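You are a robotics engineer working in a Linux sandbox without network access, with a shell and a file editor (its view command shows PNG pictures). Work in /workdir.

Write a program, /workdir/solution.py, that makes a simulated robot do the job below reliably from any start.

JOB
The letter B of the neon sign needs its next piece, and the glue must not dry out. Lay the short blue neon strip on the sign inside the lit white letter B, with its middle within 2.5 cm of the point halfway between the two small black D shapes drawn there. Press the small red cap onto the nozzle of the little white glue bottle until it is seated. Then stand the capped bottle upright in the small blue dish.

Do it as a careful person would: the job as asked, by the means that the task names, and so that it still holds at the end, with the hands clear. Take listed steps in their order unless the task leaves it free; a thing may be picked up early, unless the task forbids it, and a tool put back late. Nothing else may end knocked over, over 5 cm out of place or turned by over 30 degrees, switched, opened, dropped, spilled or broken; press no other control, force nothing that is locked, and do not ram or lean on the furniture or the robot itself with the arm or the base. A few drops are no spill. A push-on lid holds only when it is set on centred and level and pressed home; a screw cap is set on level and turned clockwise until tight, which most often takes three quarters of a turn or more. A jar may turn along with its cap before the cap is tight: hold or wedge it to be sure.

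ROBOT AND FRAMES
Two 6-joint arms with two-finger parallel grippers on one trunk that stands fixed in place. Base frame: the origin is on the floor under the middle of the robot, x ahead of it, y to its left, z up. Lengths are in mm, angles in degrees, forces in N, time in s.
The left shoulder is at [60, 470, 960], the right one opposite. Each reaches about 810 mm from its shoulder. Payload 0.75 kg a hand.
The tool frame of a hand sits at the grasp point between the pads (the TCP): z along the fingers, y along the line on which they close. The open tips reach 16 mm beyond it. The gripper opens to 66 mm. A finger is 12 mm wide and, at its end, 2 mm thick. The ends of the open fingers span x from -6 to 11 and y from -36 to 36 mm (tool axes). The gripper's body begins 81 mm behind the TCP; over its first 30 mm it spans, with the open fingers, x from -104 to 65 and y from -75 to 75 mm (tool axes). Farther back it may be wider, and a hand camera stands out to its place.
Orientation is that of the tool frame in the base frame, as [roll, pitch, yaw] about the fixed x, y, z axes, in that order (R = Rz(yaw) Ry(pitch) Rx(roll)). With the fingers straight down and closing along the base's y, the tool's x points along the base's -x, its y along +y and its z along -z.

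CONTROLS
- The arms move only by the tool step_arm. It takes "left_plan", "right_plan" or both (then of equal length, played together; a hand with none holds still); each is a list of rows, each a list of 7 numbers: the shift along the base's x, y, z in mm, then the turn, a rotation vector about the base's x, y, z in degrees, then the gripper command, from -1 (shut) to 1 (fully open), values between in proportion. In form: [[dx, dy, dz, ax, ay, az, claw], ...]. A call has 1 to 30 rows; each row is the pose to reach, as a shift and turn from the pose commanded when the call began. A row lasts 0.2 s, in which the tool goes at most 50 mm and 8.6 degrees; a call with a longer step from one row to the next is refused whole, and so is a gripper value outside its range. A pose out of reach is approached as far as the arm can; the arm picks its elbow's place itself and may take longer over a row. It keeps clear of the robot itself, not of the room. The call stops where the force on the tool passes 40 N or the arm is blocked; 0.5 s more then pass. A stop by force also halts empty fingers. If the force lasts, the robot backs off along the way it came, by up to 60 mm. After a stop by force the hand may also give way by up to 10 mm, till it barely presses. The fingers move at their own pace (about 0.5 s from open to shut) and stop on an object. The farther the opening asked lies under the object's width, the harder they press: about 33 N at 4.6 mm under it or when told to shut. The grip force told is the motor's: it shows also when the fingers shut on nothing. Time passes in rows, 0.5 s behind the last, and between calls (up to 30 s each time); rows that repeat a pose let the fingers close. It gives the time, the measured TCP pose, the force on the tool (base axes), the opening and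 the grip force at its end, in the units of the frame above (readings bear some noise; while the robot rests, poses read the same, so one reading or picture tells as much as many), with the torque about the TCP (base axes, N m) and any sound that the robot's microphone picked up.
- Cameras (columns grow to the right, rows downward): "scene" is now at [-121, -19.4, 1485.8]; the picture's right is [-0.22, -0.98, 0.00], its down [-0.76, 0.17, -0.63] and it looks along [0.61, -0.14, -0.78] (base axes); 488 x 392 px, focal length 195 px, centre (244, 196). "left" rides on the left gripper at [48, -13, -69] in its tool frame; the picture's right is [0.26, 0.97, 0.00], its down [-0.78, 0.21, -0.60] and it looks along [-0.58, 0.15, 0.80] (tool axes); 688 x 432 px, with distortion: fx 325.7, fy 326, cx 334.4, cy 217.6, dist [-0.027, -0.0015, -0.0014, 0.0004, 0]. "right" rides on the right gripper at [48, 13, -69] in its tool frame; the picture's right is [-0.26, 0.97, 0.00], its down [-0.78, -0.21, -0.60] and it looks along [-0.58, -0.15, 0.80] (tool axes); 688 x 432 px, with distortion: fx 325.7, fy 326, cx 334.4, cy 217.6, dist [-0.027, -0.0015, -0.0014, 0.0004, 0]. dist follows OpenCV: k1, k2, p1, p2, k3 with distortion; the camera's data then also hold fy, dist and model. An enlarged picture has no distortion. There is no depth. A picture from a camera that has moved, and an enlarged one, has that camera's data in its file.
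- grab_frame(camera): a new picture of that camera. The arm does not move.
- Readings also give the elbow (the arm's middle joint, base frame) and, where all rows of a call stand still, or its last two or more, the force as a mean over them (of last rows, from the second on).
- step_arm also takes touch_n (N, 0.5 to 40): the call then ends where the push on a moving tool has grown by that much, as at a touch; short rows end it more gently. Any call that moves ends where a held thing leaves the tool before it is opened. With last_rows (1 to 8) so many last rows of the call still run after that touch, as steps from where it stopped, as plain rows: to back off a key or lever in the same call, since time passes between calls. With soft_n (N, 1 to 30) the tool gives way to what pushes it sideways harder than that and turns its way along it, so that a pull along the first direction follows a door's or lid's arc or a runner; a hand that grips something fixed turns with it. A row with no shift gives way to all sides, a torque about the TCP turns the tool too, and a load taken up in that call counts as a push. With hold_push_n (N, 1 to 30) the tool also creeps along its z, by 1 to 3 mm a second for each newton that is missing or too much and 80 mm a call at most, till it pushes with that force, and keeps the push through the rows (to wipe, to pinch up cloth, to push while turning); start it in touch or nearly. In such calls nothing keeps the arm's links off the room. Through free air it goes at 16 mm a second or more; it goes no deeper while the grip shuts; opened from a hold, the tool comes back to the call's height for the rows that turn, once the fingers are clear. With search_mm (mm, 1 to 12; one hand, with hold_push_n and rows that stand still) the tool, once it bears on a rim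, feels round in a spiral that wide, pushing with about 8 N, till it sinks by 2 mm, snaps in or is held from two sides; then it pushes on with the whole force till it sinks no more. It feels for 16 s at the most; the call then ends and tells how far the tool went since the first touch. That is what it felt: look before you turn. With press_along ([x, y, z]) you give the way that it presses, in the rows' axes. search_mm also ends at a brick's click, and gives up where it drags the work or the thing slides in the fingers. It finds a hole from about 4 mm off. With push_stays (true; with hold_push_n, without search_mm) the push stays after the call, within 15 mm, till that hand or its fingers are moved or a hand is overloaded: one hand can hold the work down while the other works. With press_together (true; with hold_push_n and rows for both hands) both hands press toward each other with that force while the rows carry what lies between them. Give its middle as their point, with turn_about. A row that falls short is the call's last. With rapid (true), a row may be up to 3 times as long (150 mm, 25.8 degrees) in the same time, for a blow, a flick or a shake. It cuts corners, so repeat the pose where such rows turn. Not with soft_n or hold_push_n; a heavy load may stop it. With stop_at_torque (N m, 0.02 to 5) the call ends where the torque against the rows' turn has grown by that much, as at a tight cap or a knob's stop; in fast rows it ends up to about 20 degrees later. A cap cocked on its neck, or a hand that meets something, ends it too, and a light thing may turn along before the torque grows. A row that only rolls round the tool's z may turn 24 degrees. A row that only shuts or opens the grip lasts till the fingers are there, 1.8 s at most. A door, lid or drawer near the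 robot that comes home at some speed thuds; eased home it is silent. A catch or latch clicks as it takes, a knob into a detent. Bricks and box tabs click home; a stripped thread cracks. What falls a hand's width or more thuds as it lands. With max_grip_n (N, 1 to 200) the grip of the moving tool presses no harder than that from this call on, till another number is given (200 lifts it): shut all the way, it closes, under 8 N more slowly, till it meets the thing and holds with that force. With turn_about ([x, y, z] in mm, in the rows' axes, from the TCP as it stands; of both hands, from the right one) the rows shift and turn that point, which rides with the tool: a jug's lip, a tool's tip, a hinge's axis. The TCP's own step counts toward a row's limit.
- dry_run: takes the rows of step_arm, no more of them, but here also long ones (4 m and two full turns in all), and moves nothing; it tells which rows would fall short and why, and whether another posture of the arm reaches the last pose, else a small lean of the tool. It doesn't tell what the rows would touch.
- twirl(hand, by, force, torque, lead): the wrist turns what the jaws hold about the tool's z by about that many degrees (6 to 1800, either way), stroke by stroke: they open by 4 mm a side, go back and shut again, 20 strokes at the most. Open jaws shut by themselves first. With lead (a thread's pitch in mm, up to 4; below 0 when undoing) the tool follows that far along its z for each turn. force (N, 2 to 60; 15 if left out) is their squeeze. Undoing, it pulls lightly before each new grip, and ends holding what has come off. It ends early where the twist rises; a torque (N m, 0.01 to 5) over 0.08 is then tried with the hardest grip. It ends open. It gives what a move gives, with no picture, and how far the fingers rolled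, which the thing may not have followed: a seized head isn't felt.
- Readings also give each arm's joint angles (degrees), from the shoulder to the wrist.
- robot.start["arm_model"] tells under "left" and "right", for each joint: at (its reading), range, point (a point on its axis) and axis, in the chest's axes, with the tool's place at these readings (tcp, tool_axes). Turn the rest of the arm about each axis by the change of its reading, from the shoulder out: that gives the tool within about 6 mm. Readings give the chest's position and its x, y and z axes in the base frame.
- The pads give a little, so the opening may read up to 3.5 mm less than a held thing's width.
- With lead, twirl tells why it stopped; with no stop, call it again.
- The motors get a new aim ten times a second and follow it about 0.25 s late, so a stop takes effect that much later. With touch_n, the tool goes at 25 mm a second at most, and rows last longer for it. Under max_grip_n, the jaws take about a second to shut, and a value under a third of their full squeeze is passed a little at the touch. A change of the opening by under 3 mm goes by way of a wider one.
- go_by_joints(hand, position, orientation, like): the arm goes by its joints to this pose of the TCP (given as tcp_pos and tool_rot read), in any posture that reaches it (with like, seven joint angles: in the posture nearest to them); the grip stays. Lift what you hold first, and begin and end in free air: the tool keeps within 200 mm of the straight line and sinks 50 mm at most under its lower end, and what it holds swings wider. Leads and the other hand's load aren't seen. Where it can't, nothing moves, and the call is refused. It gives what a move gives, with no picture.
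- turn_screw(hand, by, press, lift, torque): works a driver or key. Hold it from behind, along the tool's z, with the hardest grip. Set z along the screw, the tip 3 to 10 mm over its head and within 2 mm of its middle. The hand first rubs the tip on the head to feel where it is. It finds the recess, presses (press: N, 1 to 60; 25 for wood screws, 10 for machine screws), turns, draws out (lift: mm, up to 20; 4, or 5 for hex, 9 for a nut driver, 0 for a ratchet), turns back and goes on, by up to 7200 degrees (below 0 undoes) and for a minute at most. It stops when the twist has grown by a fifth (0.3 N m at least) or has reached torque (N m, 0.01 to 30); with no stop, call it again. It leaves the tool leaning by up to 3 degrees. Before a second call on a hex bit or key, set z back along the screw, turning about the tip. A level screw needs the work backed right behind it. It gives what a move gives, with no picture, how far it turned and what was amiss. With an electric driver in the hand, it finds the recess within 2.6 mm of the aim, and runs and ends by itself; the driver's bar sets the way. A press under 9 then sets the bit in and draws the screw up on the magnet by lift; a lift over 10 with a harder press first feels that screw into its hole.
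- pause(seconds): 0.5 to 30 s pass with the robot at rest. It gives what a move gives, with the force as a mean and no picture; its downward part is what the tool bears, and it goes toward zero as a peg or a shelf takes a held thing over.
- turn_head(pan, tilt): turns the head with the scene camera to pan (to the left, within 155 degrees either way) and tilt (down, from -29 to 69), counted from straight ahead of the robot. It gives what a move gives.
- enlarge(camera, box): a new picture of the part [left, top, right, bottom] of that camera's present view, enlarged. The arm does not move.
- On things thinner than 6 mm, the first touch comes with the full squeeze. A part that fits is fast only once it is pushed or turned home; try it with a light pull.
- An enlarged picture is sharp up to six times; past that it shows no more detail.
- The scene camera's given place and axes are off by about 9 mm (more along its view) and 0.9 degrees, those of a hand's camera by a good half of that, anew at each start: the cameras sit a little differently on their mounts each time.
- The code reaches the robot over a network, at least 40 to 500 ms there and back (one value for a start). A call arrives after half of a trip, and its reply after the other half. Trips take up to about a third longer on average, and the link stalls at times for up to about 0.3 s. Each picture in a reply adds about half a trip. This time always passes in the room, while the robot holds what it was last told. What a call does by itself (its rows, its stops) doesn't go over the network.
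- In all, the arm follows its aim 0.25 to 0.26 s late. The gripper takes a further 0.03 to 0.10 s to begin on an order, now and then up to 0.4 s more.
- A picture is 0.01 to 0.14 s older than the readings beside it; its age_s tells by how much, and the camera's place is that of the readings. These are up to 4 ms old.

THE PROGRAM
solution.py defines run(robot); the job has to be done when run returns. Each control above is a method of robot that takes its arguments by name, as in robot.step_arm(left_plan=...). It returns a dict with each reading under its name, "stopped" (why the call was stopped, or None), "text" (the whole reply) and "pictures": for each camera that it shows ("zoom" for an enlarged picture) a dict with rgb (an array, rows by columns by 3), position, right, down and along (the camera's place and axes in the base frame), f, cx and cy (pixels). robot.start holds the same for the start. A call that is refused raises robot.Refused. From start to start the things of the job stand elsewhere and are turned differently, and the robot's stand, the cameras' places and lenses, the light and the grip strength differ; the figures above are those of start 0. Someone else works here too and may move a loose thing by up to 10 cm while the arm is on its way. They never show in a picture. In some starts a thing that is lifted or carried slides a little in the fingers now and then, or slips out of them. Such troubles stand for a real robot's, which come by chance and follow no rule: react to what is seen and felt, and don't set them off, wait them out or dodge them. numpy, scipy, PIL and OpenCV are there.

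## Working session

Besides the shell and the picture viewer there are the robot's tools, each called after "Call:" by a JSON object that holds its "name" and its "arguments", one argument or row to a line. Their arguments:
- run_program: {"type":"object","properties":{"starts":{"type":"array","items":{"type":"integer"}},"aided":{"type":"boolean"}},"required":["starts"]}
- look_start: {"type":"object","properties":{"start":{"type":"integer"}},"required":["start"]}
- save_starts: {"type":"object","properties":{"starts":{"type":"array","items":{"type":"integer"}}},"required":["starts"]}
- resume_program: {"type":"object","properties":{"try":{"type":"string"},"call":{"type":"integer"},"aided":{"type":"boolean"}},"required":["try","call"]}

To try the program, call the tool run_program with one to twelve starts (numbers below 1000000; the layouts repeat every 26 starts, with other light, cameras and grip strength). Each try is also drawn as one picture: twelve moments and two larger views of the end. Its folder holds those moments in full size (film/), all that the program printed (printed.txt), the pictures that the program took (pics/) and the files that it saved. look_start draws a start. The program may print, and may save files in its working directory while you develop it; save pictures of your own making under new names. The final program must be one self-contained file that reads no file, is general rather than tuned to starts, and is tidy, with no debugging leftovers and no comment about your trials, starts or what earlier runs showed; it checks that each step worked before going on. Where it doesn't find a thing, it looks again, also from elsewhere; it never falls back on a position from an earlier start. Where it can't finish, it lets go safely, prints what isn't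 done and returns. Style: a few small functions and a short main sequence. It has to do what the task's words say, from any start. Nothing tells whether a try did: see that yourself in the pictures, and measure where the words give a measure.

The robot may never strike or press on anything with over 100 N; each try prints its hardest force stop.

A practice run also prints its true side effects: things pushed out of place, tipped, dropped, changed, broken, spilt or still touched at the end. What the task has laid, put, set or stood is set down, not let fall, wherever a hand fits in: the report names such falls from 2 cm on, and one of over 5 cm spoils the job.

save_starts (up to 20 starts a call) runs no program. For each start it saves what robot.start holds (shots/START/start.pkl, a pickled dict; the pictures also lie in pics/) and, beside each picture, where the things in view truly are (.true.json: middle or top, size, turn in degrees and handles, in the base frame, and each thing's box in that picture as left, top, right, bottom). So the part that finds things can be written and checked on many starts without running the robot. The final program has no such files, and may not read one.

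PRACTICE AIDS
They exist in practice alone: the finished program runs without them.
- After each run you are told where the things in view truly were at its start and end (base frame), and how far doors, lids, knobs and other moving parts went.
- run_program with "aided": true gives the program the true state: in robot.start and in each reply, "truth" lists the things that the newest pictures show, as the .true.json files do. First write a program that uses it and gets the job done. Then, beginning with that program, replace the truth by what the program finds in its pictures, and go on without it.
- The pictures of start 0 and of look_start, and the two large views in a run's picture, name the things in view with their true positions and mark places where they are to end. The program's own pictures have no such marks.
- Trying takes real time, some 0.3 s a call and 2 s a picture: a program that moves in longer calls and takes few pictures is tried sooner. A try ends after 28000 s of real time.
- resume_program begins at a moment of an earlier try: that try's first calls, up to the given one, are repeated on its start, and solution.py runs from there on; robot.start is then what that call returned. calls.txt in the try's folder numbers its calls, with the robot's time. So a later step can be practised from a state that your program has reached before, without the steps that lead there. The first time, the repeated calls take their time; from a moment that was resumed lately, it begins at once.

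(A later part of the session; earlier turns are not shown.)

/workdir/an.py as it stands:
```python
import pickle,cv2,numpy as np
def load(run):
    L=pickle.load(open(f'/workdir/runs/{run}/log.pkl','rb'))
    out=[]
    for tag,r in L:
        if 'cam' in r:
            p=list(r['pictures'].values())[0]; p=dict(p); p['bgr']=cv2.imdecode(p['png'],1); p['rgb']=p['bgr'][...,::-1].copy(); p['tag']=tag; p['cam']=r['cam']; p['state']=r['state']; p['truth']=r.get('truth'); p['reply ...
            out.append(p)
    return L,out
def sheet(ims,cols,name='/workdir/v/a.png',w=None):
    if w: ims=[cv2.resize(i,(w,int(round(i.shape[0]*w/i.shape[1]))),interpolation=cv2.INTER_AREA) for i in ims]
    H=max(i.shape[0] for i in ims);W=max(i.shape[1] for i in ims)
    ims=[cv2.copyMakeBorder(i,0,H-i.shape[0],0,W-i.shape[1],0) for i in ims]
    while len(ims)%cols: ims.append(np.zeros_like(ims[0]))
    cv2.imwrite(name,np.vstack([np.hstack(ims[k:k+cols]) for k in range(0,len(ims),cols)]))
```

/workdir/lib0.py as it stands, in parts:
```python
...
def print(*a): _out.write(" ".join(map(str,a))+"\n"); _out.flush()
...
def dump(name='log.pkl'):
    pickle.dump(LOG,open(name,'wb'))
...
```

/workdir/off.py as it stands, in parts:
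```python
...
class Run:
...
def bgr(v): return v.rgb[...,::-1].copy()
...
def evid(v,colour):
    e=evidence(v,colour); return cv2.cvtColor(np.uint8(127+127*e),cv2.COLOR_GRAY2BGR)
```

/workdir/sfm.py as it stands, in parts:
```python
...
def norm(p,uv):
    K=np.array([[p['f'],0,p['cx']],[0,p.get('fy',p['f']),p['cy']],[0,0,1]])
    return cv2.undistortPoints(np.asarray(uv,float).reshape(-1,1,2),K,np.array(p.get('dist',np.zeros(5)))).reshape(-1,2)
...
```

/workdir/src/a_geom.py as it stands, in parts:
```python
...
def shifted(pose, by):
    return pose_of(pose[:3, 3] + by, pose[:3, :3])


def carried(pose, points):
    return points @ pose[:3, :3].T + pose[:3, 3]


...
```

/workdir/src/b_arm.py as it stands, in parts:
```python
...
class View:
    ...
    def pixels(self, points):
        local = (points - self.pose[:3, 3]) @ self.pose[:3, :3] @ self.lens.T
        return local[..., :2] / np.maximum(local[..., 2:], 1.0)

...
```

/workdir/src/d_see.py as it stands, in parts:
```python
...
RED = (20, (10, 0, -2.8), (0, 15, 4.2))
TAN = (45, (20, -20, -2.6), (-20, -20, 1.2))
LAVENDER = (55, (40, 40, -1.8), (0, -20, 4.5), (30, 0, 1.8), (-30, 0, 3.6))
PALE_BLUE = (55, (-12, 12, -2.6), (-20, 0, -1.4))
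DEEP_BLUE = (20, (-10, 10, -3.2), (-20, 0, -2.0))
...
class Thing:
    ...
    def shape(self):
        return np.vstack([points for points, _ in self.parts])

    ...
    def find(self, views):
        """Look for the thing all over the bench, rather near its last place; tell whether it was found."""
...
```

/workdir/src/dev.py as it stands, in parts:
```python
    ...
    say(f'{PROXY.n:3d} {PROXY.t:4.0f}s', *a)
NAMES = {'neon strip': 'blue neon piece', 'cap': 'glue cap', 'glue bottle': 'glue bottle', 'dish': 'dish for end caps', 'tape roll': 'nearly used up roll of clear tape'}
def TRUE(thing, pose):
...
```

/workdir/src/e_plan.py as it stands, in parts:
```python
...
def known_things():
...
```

```bash
cd /workdir; for s in 0 1 2; do echo "== $s"; cut -c1-210 runs/014_start$s/out.txt | grep -v " found " | head -60; done
```

```text
== 0
 43   89s neon strip [582.04 -28.46] [581.84 -29.31 854.97] 1.0 0.35 6
 43   89s neon strip [582.04 -28.46] [580.08 -27.03 854.8 ] 1.0 0.63 6
 43   89s cap [379.5  -66.25] [379.53 -65.33 849.29] 1.0 0.69 6
 43   89s cap [ 285.62 -239.18] [ 281.07 -254.35  849.92] -0.14 0.05 4
 43   89s cap [ 292.8 -283.9] [ 285.83 -295.93  855.66] 1.0 0.31 5
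 43   89s cap [ 292.8 -283.9] [ 281.08 -301.92  870.45] -0.14 0.03 5
 43   89s glue bottle [434.25  44.  ] [433.55  45.42 850.26] 1.0 0.38 6
 43   89s dish [391.64 176.18] [391.2  176.79 849.87] 1.0 0.82 6
 43   89s tape roll [562.54  68.46] [575.25  70.76 846.04] 1.0 0.12 6
 43   89s move neon strip right cost 7.95 twist 10 pitch 39.0 slack 29.95 146.6 [ 48.  54.  47. -31.  51.  54.] [ 45.  30.  93. -43.  30.  65.]
 47  125s measure neon strip right [580.03 -26.17 854.27] shift [-0.05  0.86 -0.53  0.    0.    0.63] [0.69 0.4 ] vs true [ 2.  -6.2  0.3] tilt 0/0
 47  125s move neon strip right cost 7.84 twist 10 pitch 39.0 slack 30.39 146.6 [ 48.  54.  48. -31.  51.  53.] [ 45.  30.  93. -43.  30.  65.]
 50  132s confirm neon strip shift [-0.31  0.06 -0.04] 0.63 0.56 vs true [ 1.7 -6.1  0.2] tilt 0/0
 54  140s down [-0.19  1.42  0.76  0.15 -0.35  0.34]
 55  142s gripped [ 2.37  0.03  0.73  0.39 -0.53  0.14] 7.3 23.9
 59  150s in hand neon strip [-10.38  -0.    13.89   0.     0.45  -0.  ] [-0.21] [0.26] vs true [-0.6 -5.7 -0.1] tilt 1/0 vs true [15.8 -1.7 -4.2] tilt 1/1
 62  156s set [-0.6  -0.2  -1.74 -0.27  0.14 -0.35]
 70  170s measure neon strip right [ 496.65 -118.06  854.43] shift [-15.73  -2.6    2.26   0.     0.     0.77] [0.77 0.59] vs true [-0.3 -4.   0.4] tilt 0/0
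 70  170s strip miss [-16.35  -3.06   0.43]
 70  170s SETBACK the strip does not lie in its place
 70  170s move neon strip right cost 1.14 twist 0 pitch 15.0 slack 78.55 63.24 [41. 38. 70. -8. 59. 31.] [41. 42. 64. -9. 62. 36.]
 74  181s measure neon strip right [ 497.36 -117.9   854.42] shift [ 0.71  0.16 -0.01  0.    0.    0.15] [0.76 0.6 ] vs true [ 0.4 -3.9  0.4] tilt 0/0
 74  181s move neon strip right cost 1.14 twist 0 pitch 15.0 slack 77.98 63.24 [41. 38. 70. -8. 59. 31.] [41. 42. 64. -9. 62. 36.]
 76  186s confirm neon strip shift [-0.8  -0.23 -0.07] 0.73 0.58 vs true [-0.4 -4.1  0.3] tilt 0/0
 80  194s down [-1.01 -0.62 -0.14  0.02 -0.16  0.31]
 81  197s gripped [-2.47  2.09 -0.17  0.31 -0.11  0.29] 7.1 18.0
 85  202s in hand neon strip [-0.12  0.    7.2   0.    6.16 -0.  ] [0.09] [0.42] vs true [ 0.8 -5.8  0.6] tilt 0/0 vs true [ 3.4 -5.3 -6.4] tilt 0/6
 88  207s set [ 0.56 -0.42 -0.11  0.18 -0.19 -0.51]
 96  220s measure neon strip right [ 510.94 -114.44  854.37] shift [-2.7   0.96  0.46  0.   -0.    2.32] [0.75 0.63] vs true [-0.1 -4.5  0.4] tilt 0/0
 96  220s strip miss [-2.06  0.56  0.37]
 96  220s move cap left cost 0.6 twist 210 pitch 24.0 slack 57.74 102.86 [59. 44. 62. -1. 50.  2.] [49. 29. 79. -0. 48.  1.]
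101  235s measure glue bottle left [433.53  44.17 849.02] shift [-0.03 -1.25 -1.24  0.    0.    5.54] [0.49 0.53] vs true [ 1.5 -7.8 -1. ] tilt 0/0
106  246s measure cap left [380.01 -66.75 847.04] shift [ 0.49 -1.42 -2.25  0.    0.    3.81] [0.73 0.73] vs true [ 0.  -6.7 -2.7] tilt 0/0
106  246s move cap left cost 0.66 twist 200 pitch 24.0 slack 56.35 102.13 [58. 45. 61.  3. 50. -7.] [48. 29. 79.  2. 48. -6.]
109  251s confirm cap shift [0.09 0.09 0.1 ] 0.6 0.6 vs true [ 0.1 -6.7 -2.6] tilt 0/0
112  257s down [-0.36  0.71  1.25  0.   -0.13 -0.05]
113  260s gripped [ 3.02  2.23  1.39 -0.12 -0.41 -0.25] 18.4 19.6
116  267s confirm glue bottle shift [-0.2   0.06 -0.71] 0.22 0.22 vs true [ 1.3 -7.8 -1.7] tilt 0/0
117  267s in hand cap [-0.41 -0.   -0.64 -0.    1.73  0.  ] [0.65] [0.69] vs true [ 1.6 -8.1 -3.5] tilt 1/0 vs true [ 1.9 -8.5 -2.7] tilt 1/1
123  277s on nozzle [-0.56 -0.69  5.81  0.11 -0.13  0.38]
124  278s press [ 1.15 -1.27  4.09 -0.6  -0.25 -0.1 ] [2.2, -4.3, 9.8] 
125  280s press [ 0.74 -0.78  3.78 -0.52 -0.19 -0.1 ] [2.1, -2.9, 10.8] 
   SOUND 126 heard snap
126  281s press [-1.34  2.88 -0.51  0.72  0.48 -0.28] [-0.2, 0.4, 7.7] snap
134  296s measure cap left [432.64  46.51 898.6 ] shift [ 0.83 -0.84  0.34  0.    0.    2.47] [0.85 0.67] vs true [ 1.8 -7.7 -2.1] tilt 0/1
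134  296s cap miss [-0.68  2.27 -0.2 ] True
134  296s move glue bottle left cost 0.13 twist 210 pitch 12.0 slack 69.2 185.61 [49. 39. 66.  0. 63. -2.] [ 42.  16. 103.  -0.  48.   2.]
138  308s measure dish left [390.26 176.67 850.58] shift [-0.94 -0.12  0.7   0.    0.    0.97] [0.75 0.87] vs true [ 2.3 -6.3  0.6] tilt None/0
142  320s measure glue bottle left [432.82  46.19 848.62] shift [ 0.18 -0.32  0.32  0.    0.    0.33] [0.32 0.39] vs true [ 1.8 -7.8 -1.4] tilt 0/0
142  320s move glue bottle left cost 0.13 twist 210 pitch 12.0 slack 68.79 185.99 [49. 39. 66.  0. 63. -2.] [ 42.  16. 103.  -0.  48.   2.]
145  325s confirm glue bottle shift [ 0.13  0.12 -0.23] 0.24 0.25 vs true [ 2.  -7.7 -1.6] tilt 0/0
148  333s down [-0.4   0.42 -2.63  0.21 -0.34 -0.12]
149  335s gripped [-0.71  0.41 -5.37  0.45 -0.16 -0.13] 29.8 16.0
153  343s confirm dish shift [-0.14 -0.01  0.2 ] 0.41 0.41 vs true [ 2.1 -6.3  0.8] tilt None/0
154  343s in hand glue bottle [-0.96  0.    5.23  0.   -0.74 -0.  ] [0.29] [0.34] vs true [ 3.2 -6.2  2.7] tilt 0/0 vs true [ 4.3 -7.2 -2.2] tilt 0/1
157  349s set [ 1.13 -1.36  1.86 -0.48 -0.45  0.15]
165  366s measure glue bottle left [392.22 174.02 852.82] shift [ 0.76 -1.04 -3.81 -0.    0.    6.97] [0.41 0.37] vs true [ 3.9 -6.7 -1.2] tilt 0/1
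165  366s bottle miss [-2.26 -2.5   2.04]
== 1
 43   87s neon strip [532.5  29. ] [532.62  27.78 852.87] 1.0 0.34 6
 43   87s neon strip [532.5  29. ] [532.26  29.79 853.29] 1.0 0.61 6
 43   87s cap [292.5   38.75] [290.48  47.64 837.73] 1.0 0.0 2
 43   87s cap [332.25 -11.5 ] [332.14 -11.5  847.91] 1.0 0.69 6
 43   87s cap [ 292.5  -163.75] [ 291.19 -169.82  850.95] 1.0 0.09 5
 43   87s cap [ 259.65 -213.7 ] [ 253.1  -215.14  864.79] 1.0 0.14 3
 43   87s cap [ 259.65 -213.7 ] [ 268.3  -196.78  868.83] -0.14 0.06 3
 43   87s cap [ 251.48 -176.9 ] [ 250.78 -174.58  851.23] -0.14 0.01 3
 43   87s glue bottle [311.49 111.65] [314.08 110.79 848.44] 1.0 0.49 6
 43   87s dish [345.48 240.85] [345.78 241.95 848.12] 1.0 0.83 6
 43   87s tape roll [512.9  124.78] [524.56 127.35 846.01] 1.0 0.47 6
 43   87s move neon strip left cost 6.02 twist -5 pitch 39.0 slack 56.5 51.82 [ 51.  47.  61. -37.  48.  64.] [ 59.  48.  59. -30.  42.  48.]
 50  129s measure neon strip left [531.83  30.42 853.18] shift [-0.44  0.63 -0.12  0.    0.    0.31] [0.45 0.68] vs true [ 3.8  0.4 -0.8] tilt 0/0
 50  129s move neon strip left cost 6.03 twist -5 pitch 36.0 slack 49.47 48.26 [ 51.  48.  58. -32.  51.  60.] [ 57.  48.  57. -22.  43.  37.]
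 52  132s confirm neon strip shift [-0.65  0.08 -0.06] 0.62 0.36 vs true [ 3.2  0.5 -0.9] tilt 0/0
 56  139s down [ 1.43  0.15  0.55 -0.45 -0.51  0.33]
 57  141s gripped [ 2.53  0.85  0.13 -0.14 -0.72  0.16] 7.0 20.0
 61  148s in hand neon strip [-3.22  0.    2.24  0.    1.26 -0.  ] [-0.04] [0.1] vs true [ 3.  -0.8  0.6] tilt 1/1 vs true [ 6.5 -2.9  0.7] tilt 1/2
 64  154s set [ 0.13 -0.49  0.   -0.08  0.23 -0.25]
 72  170s measure neon strip left [465.92 -58.08 853.71] shift [ 1.04  0.92 -0.29 -0.   -0.    3.04] [0.59 0.65] vs true [ 3.9 -0.1 -0.3] tilt 0/0
 72  170s strip miss [ 1.08  0.39 -0.29]
 72  170s move cap left cost 0.08 twist 250 pitch 9.0 slack 71.04 166.39 [60. 40. 67.  0. 64. -2.] [55. 15. 98.  1. 57. -3.]
 76  182s measure glue bottle left [314.18 110.96 848.77] shift [ 0.11  0.17  0.32  0.    0.   -4.9 ] [0.62 0.7 ] vs true [ 2.2 -1.  -1.2] tilt 0/0
 81  194s measure cap left [332.16 -10.98 848.22] shift [0.03 0.52 0.31 0.   0.   3.43] [0.69 0.71] vs true [ 2.2 -1.  -1.5] tilt 0/0
 81  194s move cap left cost 0.07 twist 250 pitch 6.0 slack 60.19 155.47 [61. 42. 63. -0. 69.  2.] [55. 17. 95. -0. 62.  2.]
 84  200s confirm cap shift [0.02 0.04 0.02] 0.74 0.74 vs true [ 2.2 -0.9 -1.5] tilt 0/0
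 87  205s down [-0.43 -0.86  1.49 -0.29 -0.11 -0.08]
 88  208s gripped [-4.35 -3.17  1.49 -0.35 -0.02 -0.19] 18.4 17.5
 91  214s confirm glue bottle shift [-0.05  0.17  0.03] 0.53 0.53 vs true [ 2.1 -0.9 -1.2] tilt 0/0
 92  214s in hand cap [ 1.   -0.   -4.19 -0.   -8.3  -0.  ] [0.35] [0.44] vs true [ 1.8 -1.8 -3.1] tilt 2/1 vs true [-0.5  1.3  0.7] tilt 2/9
 98  224s on nozzle [-0.4  -0.05  6.95  0.    0.   -0.21]
 99  226s press [ 1.3  -1.23  3.98 -0.52 -0.46  0.29] [2.8, -6.7, 14.0] 
   SOUND 100 heard snap
100  228s press [ 0.2   0.68 -0.85  0.08  0.07  0.1 ] [-5.1, 4.0, 5.2] snap
108  244s measure cap left [314.95 111.45 898.54] shift [ 0.65 -0.37  0.08 -0.   -0.   -1.14] [0.32 0.23] vs true [ 2.  -0.6 -2.2] tilt 0/0
116  263s cap [285.   -51.25] [277.64 -44.79 846.23] 1.0 0.13 2
116  263s cap [285.   -51.25] [284.52 -72.53 852.66] -0.14 0.31 2
116  263s cap [285.   -51.25] [281.23 -37.09 860.5 ] -0.14 0.43 2
116  263s SETBACK the cap does not stay where it was seen
116  263s TROUBLE there is no way to move the cap
116  263s TROUBLE the bottle has no cap on
== 2
 43   74s neon strip [580.54 -24.02] [578.82 -24.98 854.65] 1.0 0.27 6
 43   74s neon strip [580.54 -24.02] [580.14 -22.95 854.95] 1.0 0.65 6
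 43   74s cap [378.  -62.5] [378.83 -61.73 849.37] 1.0 0.62 6
 43   74s cap [ 287.94 -235.46] [ 279.46 -230.75  849.6 ] 1.0 0.37 5
 43   74s cap [ 287.94 -235.46] [ 277.45 -245.31  860.36] -0.14 0.18 5
 43   74s cap [ 287.94 -235.46] [ 293.84 -226.31  852.65] -0.14 0.06 5
 43   74s cap [ 286.95 -300.1 ] [ 280.63 -302.5   861.05] 1.0 0.24 5
 43   74s cap [ 286.95 -300.1 ] [ 276.95 -308.48  870.2 ] -0.14 0.02 5
 43   74s glue bottle [369.  56.] [369.67  55.51 849.77] 1.0 0.35 6
 43   74s dish [394.78 262.65] [395.16 262.21 849.79] 1.0 0.75 6
 43   74s tape roll [560.16  72.39] [573.61  74.31 844.86] 1.0 0.1 6
 43   74s move neon strip right cost 8.33 twist 15 pitch 39.0 slack 34.61 144.16 [ 47.  53.  50. -29.  47.  48.] [ 46.  31.  92. -43.  30.  65.]
 47  106s measure neon strip right [580.04 -21.65 853.32] shift [-0.1   1.3  -1.63  0.    0.    0.35] [0.72 0.39] vs true [ 2.  -1.7 -0.7] tilt 0/0
 47  106s move neon strip right cost 8.5 twist 15 pitch 39.0 slack 34.39 144.16 [ 47.  53.  50. -29.  47.  48.] [ 46.  31.  92. -43.  30.  65.]
 50  112s confirm neon strip shift [-0.08 -0.03 -0.23] 0.63 0.61 vs true [ 2.  -1.7 -0.9] tilt 0/0
 53  116s down [ 0.46  1.37  0.74  0.08 -0.27 -0.08]
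 54  118s gripped [ 0.97  1.34  0.81 -0.1  -0.43 -0.08] 7.8 19.5
 58  124s in hand neon strip [-9.76 -0.   12.69 -0.   -0.71  0.  ] [-0.2] [0.3] vs true [-1.2 -2.1 -0.1] tilt 0/0 vs true [13.9  1.4 -3.7] tilt 0/1
 61  129s set [ 0.33 -0.33 -2.99 -0.13  0.06 -0.09]
 69  141s measure neon strip right [ 499.06 -114.    853.99] shift [-13.88  -2.32   3.02   0.    -0.    -0.86] [0.79 0.58] vs true [ 0.1  0.  -0. ] tilt 0/0
 69  141s strip miss [-13.56  -2.75  -0.01]
 69  141s move cap left cost 0.55 twist 210 pitch 24.0 slack 61.21 149.01 [59. 44. 63. -1. 49.  2.] [53. 20. 93.  1. 43. -3.]
 74  153s measure glue bottle left [370.54  55.32 848.72] shift [ 0.87 -0.18 -1.05  0.    0.    4.38] [0.7  0.68] vs true [ 0.5 -3.7 -1.3] tilt 0/0
 79  164s measure cap left [379.84 -63.3  847.76] shift [ 1.   -1.56 -1.61  0.    0.    4.77] [0.77 0.77] vs true [-0.2 -3.3 -1.9] tilt 0/0
 79  164s move cap left cost 0.59 twist 200 pitch 24.0 slack 59.44 148.67 [58. 44. 62.  2. 50. -6.] [54. 20. 93. -2. 42.  4.]
 82  168s confirm cap shift [-0.09 -0.08 -0.08] 0.76 0.76 vs true [-0.3 -3.4 -2. ] tilt 0/0
 85  173s down [ 1.27 -0.36  1.86 -0.1  -0.15 -0.05]
 86  174s gripped [ 1.61 -0.55  2.   -0.36 -0.07 -0.22] 18.5 24.6
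 89  180s confirm glue bottle shift [-0.03  0.02 -0.01] 0.09 0.09 vs true [ 0.5 -3.7 -1.3] tilt 0/0
 93  188s measure glue bottle left [370.68  55.   848.44] shift [ 0.15 -0.33 -0.28  0.    0.    1.51] [0.45 0.68] vs true [ 0.7 -4.  -1.6] tilt 0/0
 95  191s confirm glue bottle shift [ 0.03 -0.05 -0.26] 0.16 0.16 vs true [ 0.7 -4.1 -1.8] tilt 0/0
 96  191s in hand cap [-0.55  0.    1.63 -0.    4.83  0.  ] [0.56] [0.63] vs true [ 1.  -3.2 -2.8] tilt 1/0 vs true [ 2.7 -5.1 -4.1] tilt 1/5
102  198s on nozzle [-0.38 -0.52  5.88  0.26 -0.28 -0.48]
103  200s press [ 0.31 -0.89  4.95 -0.54  0.14  0.48] [1.9, -2.2, 10.5] 
104  201s press [ 0.65 -0.76  4.26 -0.78 -0.05  0.39] [4.9, -6.6, 14.5] 
105  202s press [-0.01  0.61  4.22 -0.22  0.05  0.3 ] [2.8, -3.5, 13.5] 
   SOUND 106 heard snap
106  203s press [-1.87  2.95 -0.55  0.77  0.57  0.26] [-0.3, 0.6, 12.0] snap
114  216s measure cap left [368.74  58.49 899.1 ] shift [ 0.09  0.32  0.97 -0.    0.   -4.79] [0.47 0.37] vs true [-0.1 -3.7 -1.6] tilt 0/1
122  232s cap [ 334.11 -173.77] [ 347.39 -160.58  854.54] -0.14 0.07 2
163  303s cap [340.7  235.32] [339.67 218.77 855.85] -0.14 0.27 3
163  303s cap [ 265.95 -270.85] [ 270.48 -263.04  854.6 ] -0.14 0.03 3
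163  303s TROUBLE the cap cannot be found
163  303s TROUBLE the bottle has no cap on
```

```bash
cd /workdir && cat > show.sh <<'E'
#!/bin/bash
# show.sh run... : compact log
for r in "$@"; do echo "== $r"; grep -vE "^ *[0-9]+ +[0-9]+s (found|neon strip \[|cap \[|glue bottle \[|dish \[|tape roll \[)" /workdir/runs/$r/out.txt | sed -E 's/ +/ /g; s/\[ /[/g' | cut -c1-${W:-170}; done
E
chmod +x show.sh; ./show.sh 014_start3 014_start4 014_start5 | grep -vE " move | down | press | set "
cat > t.py <<'E'
from off import *
ims=[]
strip,cap,bottle,dish,tape=known_things()
for run,ns in (('014_start0',(59,85)),('014_start1',(61,106,108)),('014_start2',(58,89,112,114))):
    r=Run(run); V={v.n:v for v in r.views}
    for n in ns:
        im=bgr(V[n]); cv2.putText(im,run[4:]+' '+str(n),(10,30),0,1,(0,255,255),2); ims.append(im)
sheet(ims,3,w=600)
E
python3 t.py
```

```text
== 014_start3
 50 133s measure neon strip left [529.61 34.19 853.22] shift [-0.36 0.18 0. 0. 0. -0.06] [0.43 0.67] vs true [1.6 4.2 -0.8] tilt 0/0
 52 136s confirm neon strip shift [0.11 -0.13 -0.37] 0.58 0.29 vs true [1.7 4.1 -1.1] tilt 0/0
 56 144s gripped [2.03 -1.16 1.37 -0.34 -0.29 -0.15] 6.9 25.8
 60 152s in hand neon strip [2.05 -0. -12.17 -0. 12.56 -0. ] [-0.14] [0.14] vs true [2.3 2.4 0.4] tilt 1/1 vs true [-4.1 6.1 8.9] tilt 1/13
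 71 173s measure neon strip left [463.98 -53.85 853.94] shift [1.29 1.15 0.08 -0. 0. 3.46] [0.66 0.7 ] vs true [3. 3.1 -0.1] tilt 0/0
 71 173s strip miss [-0.27 1.9 -0.06]
 76 186s measure glue bottle left [350.36 110.02 848.26] shift [-0.86 0.61 1.49 0. 0. -1.4 ] [0.59 0.62] vs true [0.4 3. -1.7] tilt 0/0
 80 198s measure cap left [330.21 -7.31 848.67] shift [-0.78 0.72 0.88 0. 0. 0.95] [0.65 0.67] vs true [0.2 2.7 -1. ] tilt 0/0
 83 203s confirm cap shift [0.02 0.17 -0.04] 0.77 0.78 vs true [0.2 2.9 -1.1] tilt 0/0
 87 212s gripped [-0.27 0.22 1.76 -0.56 0.1 0.24] 19.0 20.2
 90 219s confirm glue bottle shift [0.05 0.07 0.11] 0.48 0.48 vs true [0.4 3.1 -1.6] tilt 0/0
 91 219s in hand cap [1. -0. -6.34 -0. -10.93 -0. ] [0.48] [0.52] vs true [-0.1 3.3 -2.6] tilt 2/0 vs true [-3.4 6.8 3.2] tilt 2/11
 97 229s on nozzle [1.66 0.45 7.79 0.15 -0.29 -0.06]
 SOUND 100 heard snap
108 250s measure cap left [347.73 111.49 898.43] shift [0.18 0.34 1.34 0. 0. 2.11] [0.53 0.46] vs true [-0.2 3.4 -2.3] tilt 0/1
108 250s cap miss [-2.67 1.4 -0.45] True
112 264s measure dish left [360.53 201.58 848.89] shift [-0.83 -0.06 1.73 0. 0. 0.09] [0.88 0.82] vs true [-0.5 2.6 -1.1] tilt None/0
116 276s measure glue bottle left [347.46 111.31 848.19] shift [-0.28 -0.18 -0.19 0. 0. -0.96] [0.42 0.46] vs true [-0.5 3.3 -1.8] tilt 0/0
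119 281s confirm glue bottle shift [0.11 0.06 -0.11] 0.18 0.18 vs true [-0.4 3.4 -1.9] tilt 0/0
123 292s gripped [0.2 0.25 -3.89 -0.09 -0.15 -0.02] 29.8 16.0
127 298s confirm dish shift [0.12 0.22 0.03] 0.38 0.38 vs true [-0.3 2.8 -1.1] tilt None/0
128 298s in hand glue bottle [-1.56 -0. 7.95 0. -2.74 -0. ] [-0.11] [0.33] vs true [0.3 2.6 5.4] tilt 1/0 vs true [0.1 2.8 -2.6] tilt 1/3
139 322s measure glue bottle left [360.91 203.11 851.22] shift [0.02 1.37 0.07 0. 0. 0.69] [0.51 0.44] vs true [-0.3 3.2 -2.8] tilt 0/0
139 322s bottle miss [1.28 -0.38 2.31]
== 014_start4
 47 106s measure neon strip right [578.43 -121.13 854.75] shift [-2.47 0.33 0.23 0. 0. 0.79] [0.73 0.62] vs true [0.4 -1.1 0.8] tilt 0/0
 49 111s confirm neon strip shift [0. 0. 0.] 0.61 0.29 vs true [0.4 -1.1 0.8] tilt 0/0
 54 119s gripped [3.72 1.25 0.5 0. -0.4 -0.4 ] 6.9 25.5
 58 125s in hand neon strip [0.3 0. 2.26 -0. 7.43 0. ] [0.09] [0.05] vs true [-0.4 -0.7 0.4] tilt 1/0 vs true [1.1 -0.4 -1.8] tilt 1/7
 69 141s measure neon strip right [512.07 -208.07 854.96] shift [-0.52 1.78 0.12 0. -0. 2.88] [0.7 0.66] vs true [-1. -0.1 1. ] tilt 0/0
 69 141s strip miss [-0.93 2.55 0.96]
 73 151s measure glue bottle right [372.54 18.55 850.28] shift [-1.41 -0.51 1.16 0. 0. 1.21] [0.6 0.74] vs true [-0.5 -1.4 0.3] tilt 0/0
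 77 161s measure cap right [378.53 -161.28 849.24] shift [-0.6 -0.02 0.38 0. 0. 0.26] [0.69 0.77] vs true [-1.5 -1.3 -0.5] tilt 0/0
 80 166s confirm cap shift [0.02 -0.08 0.02] 0.79 0.79 vs true [-1.4 -1.4 -0.4] tilt 0/0
 84 173s gripped [2.13 0.56 1.55 0.48 -0.45 0.15] 19.7 20.4
 87 181s confirm glue bottle shift [0.25 -0.01 -0.23] 0.44 0.44 vs true [-0.2 -1.5 0. ] tilt 0/0
 88 181s in hand cap [-0.6 0. 3.65 0. 34.05 -0. ] [0.16] [0.45] vs true [0.4 -5.2 0.6] tilt 7/1 vs true [5.6 4.2 -5.5] tilt 7/35
 94 191s on nozzle [0.48 0.97 12.38 0.52 -0.69 0.18]
 SOUND 96 heard snap
104 209s measure cap right [375.19 21.08 899.66] shift [2.4 3.55 0.96 0. 0. 0.56] [0.25 0.43] vs true [0.3 -0.9 -1. ] tilt 0/0
154 296s TROUBLE the cap cannot be found
154 296s TROUBLE the bottle has no cap on
== 014_start5
 50 124s measure neon strip left [587.56 82.3 855.19] shift [-1.91 0.83 1.44 0. 0. 0.35] [0.46 0.69] vs true [9.6 2.3 1.2] tilt 0/0
 52 127s confirm neon strip shift [-0.12 -0.01 -0.21] 0.59 0.28 vs true [9.4 2.3 1. ] tilt 0/0
 56 134s gripped [0.02 -0.44 0.53 -0.03 -0.36 0.23] 7.0 15.1
 60 141s in hand neon strip [-1.75 -0. -0.45 -0. 2.55 0. ] [-0.12] [0.22] vs true [9. 0.8 1.6] tilt 1/1 vs true [10.2 0.3 3.1] tilt 1/2
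 71 163s measure neon strip left [522.86 -8.41 855.22] shift [1.32 -0.07 0.45 0. -0. 2.16] [0.52 0.74] vs true [10.9 1.6 1.2] tilt 0/0
 71 163s strip miss [1.61 1.22 1.22]
112 242s TROUBLE the glue bottle cannot be found
112 242s TROUBLE the bottle has no cap on
```

View /workdir/v/a.png

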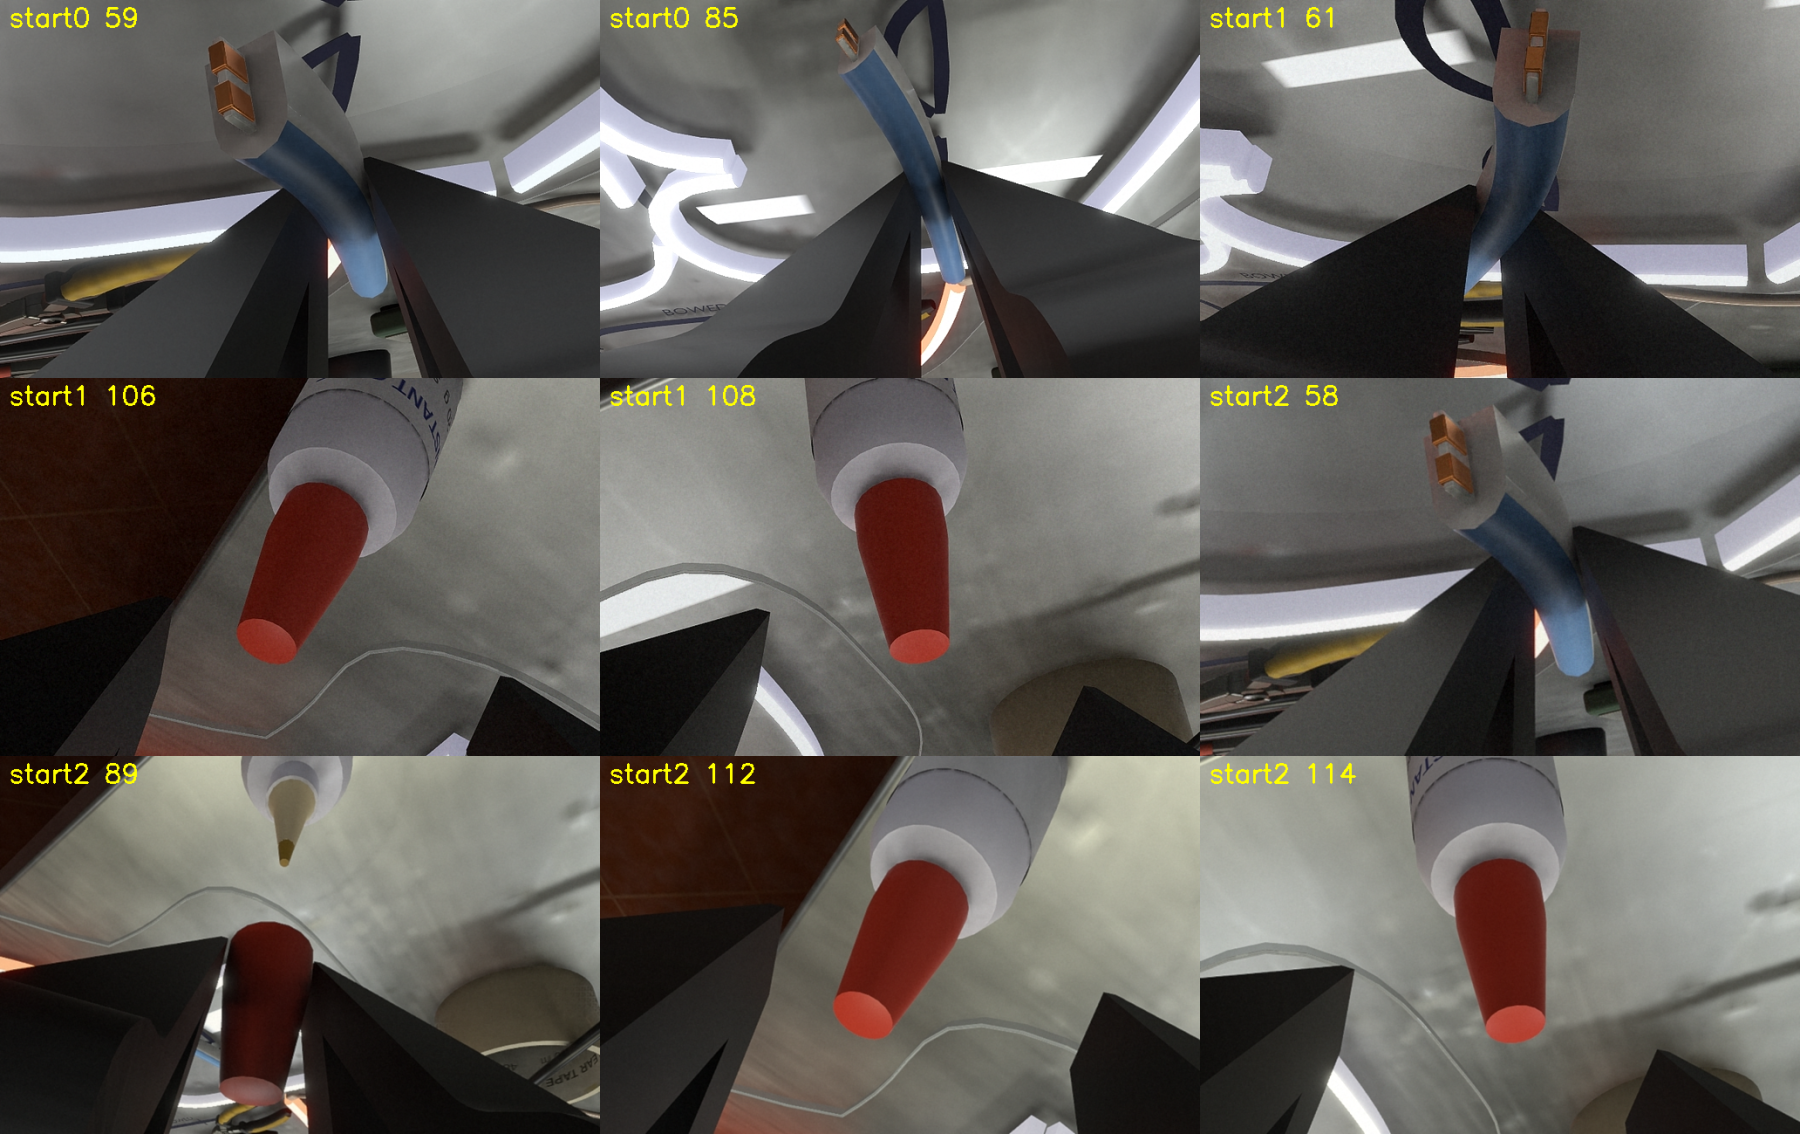

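```bash
cd /workdir && cat > t.py <<'E'
from off import *
ims=[]
for run,ns in (('014_start1',(108,)),('014_start2',(114,)),('014_start4',(88,104))):
    r=Run(run); V={v.n:v for v in r.views}; print(run,[a.tint for a in r.arms.values()])
    for n in ns:
        ims+=[bgr(V[n]),evid(V[n],RED)]
        print(V[n].rgb[200:260,340:370].reshape(-1,3).mean(0))
r=Run('014_start5'); print([a.tint for a in r.arms.values()])
c=np.array(r.T['glue bottle']['centre'])
vs=sorted(r.views[:20],key=lambda v:np.linalg.norm(v.pixels(c)-[344,200]))[:2]
for v in vs:
    u=v.pixels(c).astype(int); x0=np.clip(u[0]-86,0,688-172); y0=np.clip(u[1]-54,0,432-108)
    for im in (bgr(v),evid(v,LAVENDER),evid(v,TAN)): ims.append(cv2.resize(im[y0:y0+108,x0:x0+172],(688,432)))
    ims.append(bgr(v))
sheet(ims,4,w=480)
E
python3 t.py; grep -n "glue bottle" runs/014_start5/out.txt
```

```text
014_start1 [array([1.02, 1.01, 0.96], dtype=float32), array([1.04, 1.  , 0.96], dtype=float32)]
[83.43 20.57 12.4 ]
014_start2 [array([1.02, 1.02, 0.95], dtype=float32), array([1.01, 1.01, 0.97], dtype=float32)]
[87.72 22.86 14.07]
014_start4 [array([1.04, 1.01, 0.95], dtype=float32), array([1.04, 1.01, 0.94], dtype=float32)]
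[66.2  18.23 12.63]
[92.41 23.58 14.89]
[array([1.02, 1.01, 0.96], dtype=float32), array([1.03, 1.01, 0.95], dtype=float32)]
14: 43   84s glue bottle [416.09 184.61] [415.82 184.46 848.75] 1.0 0.19 6
19: 43   84s found [('neon strip', array([589.47,  81.47, 853.75])), ('cap', array([388.19,  40.04, 848.11])), ('glue bottle', None), ('dish', array([416.2 , 277.34, 849.77])), ('tape roll', array([581.09, 179.15, 846.39]))] [521.25  -9.62 854.  ]
30:112  242s glue bottle [416.69 185.72] [415.54 184.47 848.08] 1.0 0.16 6
31:112  242s TROUBLE the glue bottle cannot be found
```

View /workdir/v/a.png

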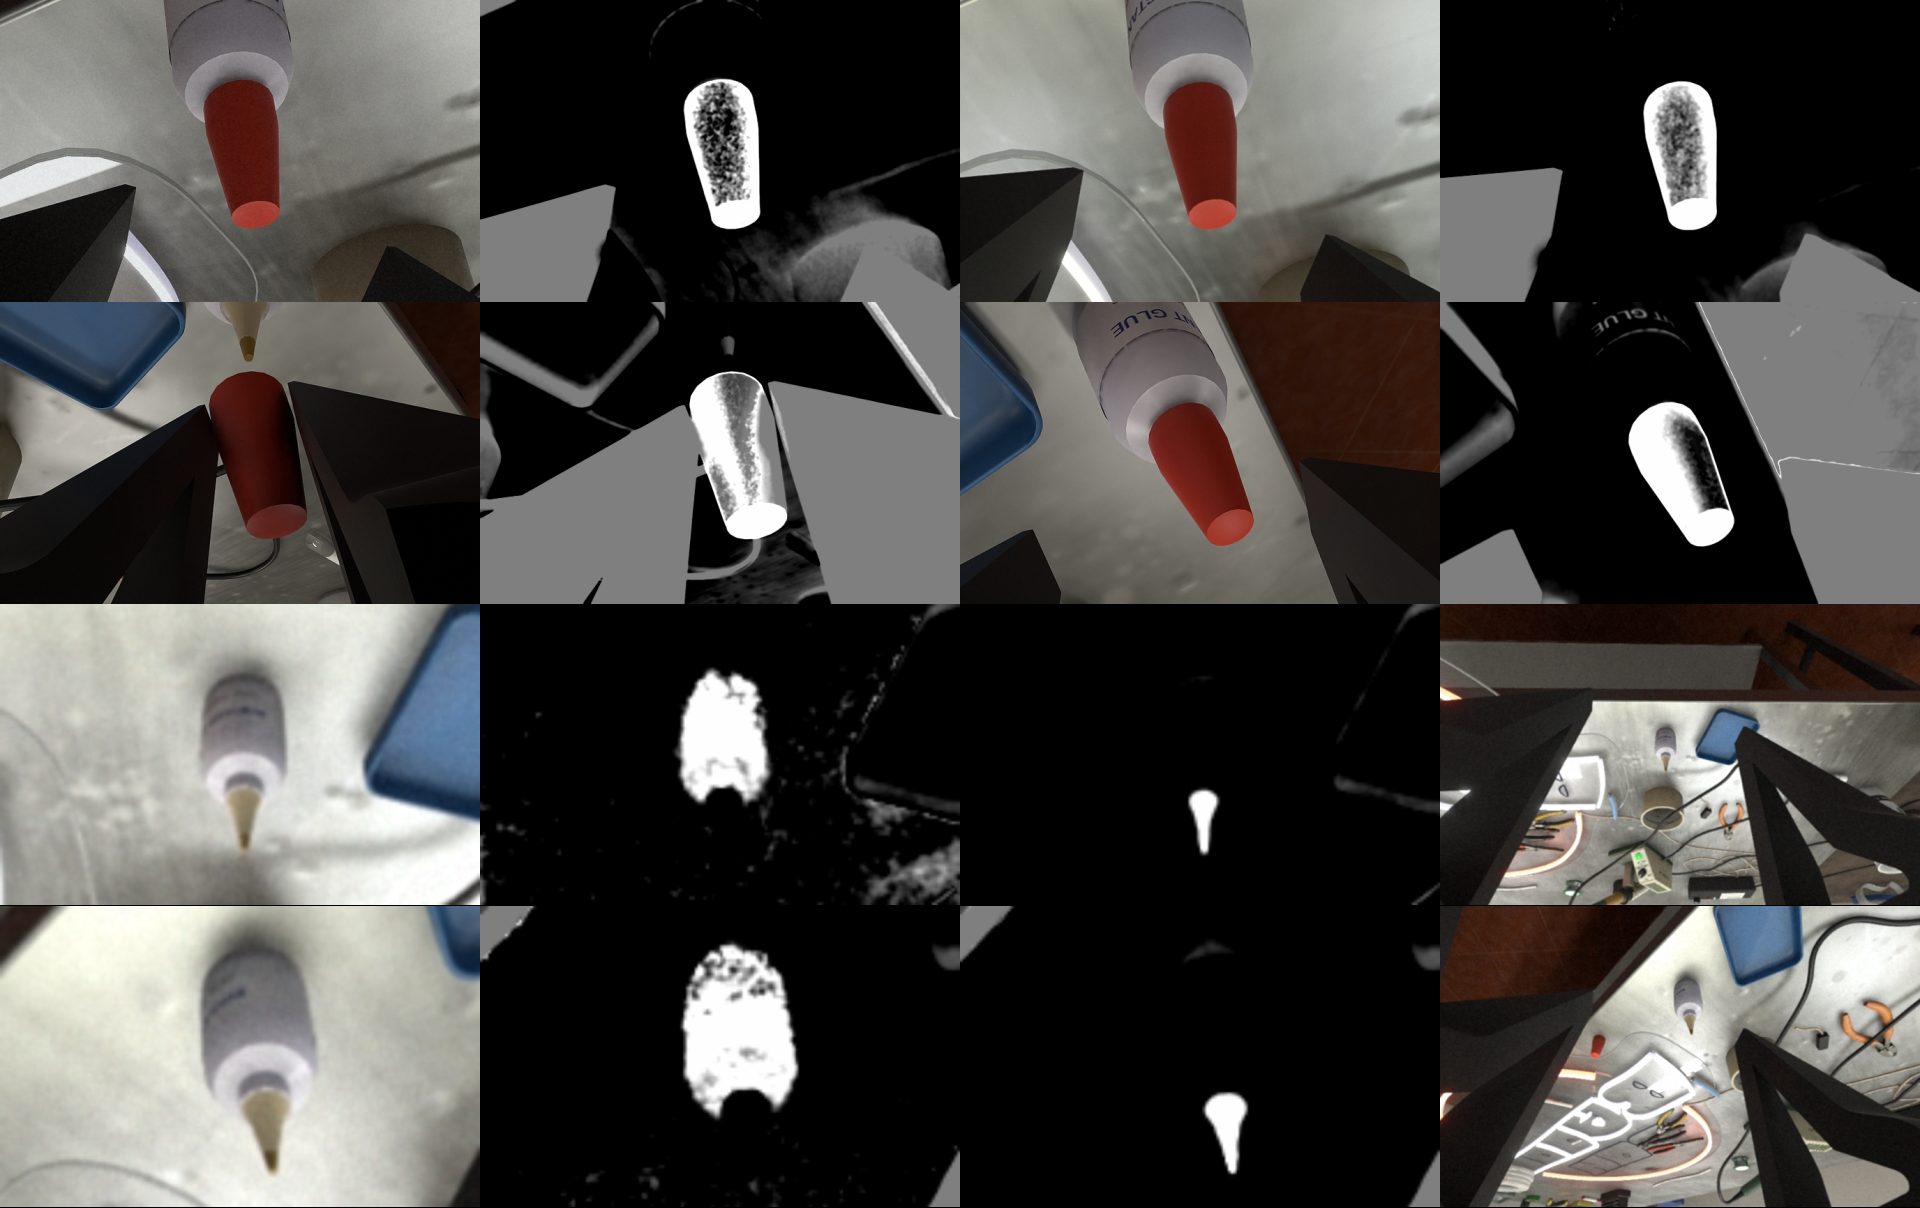

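```bash
cd /workdir && cat > colstat.py <<'E'
from off import *
import off
NAMES=['blue neon piece','glue cap','glue bottle','dish for end caps']
runs=sys.argv[1:]
S={k:[] for k in ('strip','cap','body','nozzle','dish','all')}
def feats(v):
    rgb=cv2.GaussianBlur(v.rgb/v.arm.tint,(0,0),min(1.6,v.f/450)); l=np.log(rgb+8)
    return np.dstack([l[...,0]-l[...,1],l[...,2]-l[...,1],rgb.max(2)])
rng=np.random.default_rng(0)
for run in runs:
    r=Run(run); th=known_things()[:4]
    for t in th: t.least=.05; t.find(r.views[:20])
    T0={n:np.array(r.T[n].get('centre') or r.T[n]['top']) for n in NAMES}
    for v in r.views:
        F=feats(v); px=F.reshape(-1,3); S['all'].append(px[rng.integers(0,len(px),1500)])
        for t,n,keys in zip(th,NAMES,(['strip']*3,['cap'],['body','nozzle'],['dish'])):
            if n not in v.truth or t.pose is None: continue
            c=np.array(v.truth[n].get('centre') or v.truth[n]['top'])
            if n!='blue neon piece' and (v.truth[n].get('tilt') or 0)>3: continue
            if n=='blue neon piece' and np.linalg.norm(c-T0[n])>2: continue
            P=shifted(t.pose,c-T0[n])
            for (pts,col),k in zip(t.parts,keys):
                if k=='nozzle' and 'glue cap' in v.truth and v.truth['glue cap']['centre'][2]>900: continue
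                h=cv2.convexHull(np.clip(v.pixels(carried(P,pts)),-2000,3000).astype(np.float32))[:,0]
                h=h.mean(0)+(h-h.mean(0))*.55
                m=cv2.fillConvexPoly(np.zeros(F.shape[:2],np.uint8),np.int32(h),1)>0
                if m.sum()>3:
                    p=F[m]; S[k].append(p[rng.integers(0,len(p),100)])
    print(run,flush=True)
pickle.dump({k:np.vstack(v) for k,v in S.items()},open('/workdir/v/col.pkl','wb'))
E
time python3 colstat.py 014_start{0,1,2,3,4,5} 012_start{8,15,18,20,21,22}
cat > colplot.py <<'E'
from off import *
S=pickle.load(open('/workdir/v/col.pkl','rb'))
def plot(keys,col,rng,lev):
    (x0,x1),(y0,y1)=rng; N=600; im=np.zeros((N,N,3))
    for k,ch in zip(['all']+keys,([1,1,1],[0,0.2,1],[0,1,0])):
        p=S[k]; p=p[p[:,2]>lev]
        H=np.histogram2d(p[:,1],p[:,0],bins=150,range=[[y0,y1],[x0,x1]])[0]
        H=cv2.resize(np.log1p(H)/np.log1p(H.max()),(N,N),interpolation=cv2.INTER_NEAREST)[::-1]
        im=im+H[...,None]*np.array(ch)*(.6 if k=='all' else 1)
    im=np.uint8(np.clip(im,0,1)*255).copy()
    X,Y=np.meshgrid(np.linspace(x0,x1,N),np.linspace(y1,y0,N))
    for c in col:
        sc=np.min([a*X+b*Y+k for a,b,k in c[1:]],0)
        for t,cl in ((0,(0,255,255)),(1,(255,255,0))):
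            cv2.drawContours(im,cv2.findContours(np.uint8(sc>t),cv2.RETR_LIST,cv2.CHAIN_APPROX_NONE)[0],-1,cl,1)
    cv2.putText(im,f'{keys} x{rng[0]} y{rng[1]}',(5,20),0,.55,(255,255,255),1)
    return im
sheet([plot(['cap'],[RED],((-.2,1.6),(-1.2,.6)),30),plot(['body','nozzle'],[LAVENDER,TAN],((-.3,.5),(-.5,.3)),55),plot(['strip','dish'],[PALE_BLUE,DEEP_BLUE],((-1.2,.2),(-.4,1)),30)],3)
E
python3 colplot.py
```

```text
014_start0
014_start1
014_start2
014_start3
014_start4
014_start5
012_start8
012_start15
012_start18
012_start20
012_start21
012_start22
real	1m9.195s
user	1m9.872s
sys	0m1.286s
```

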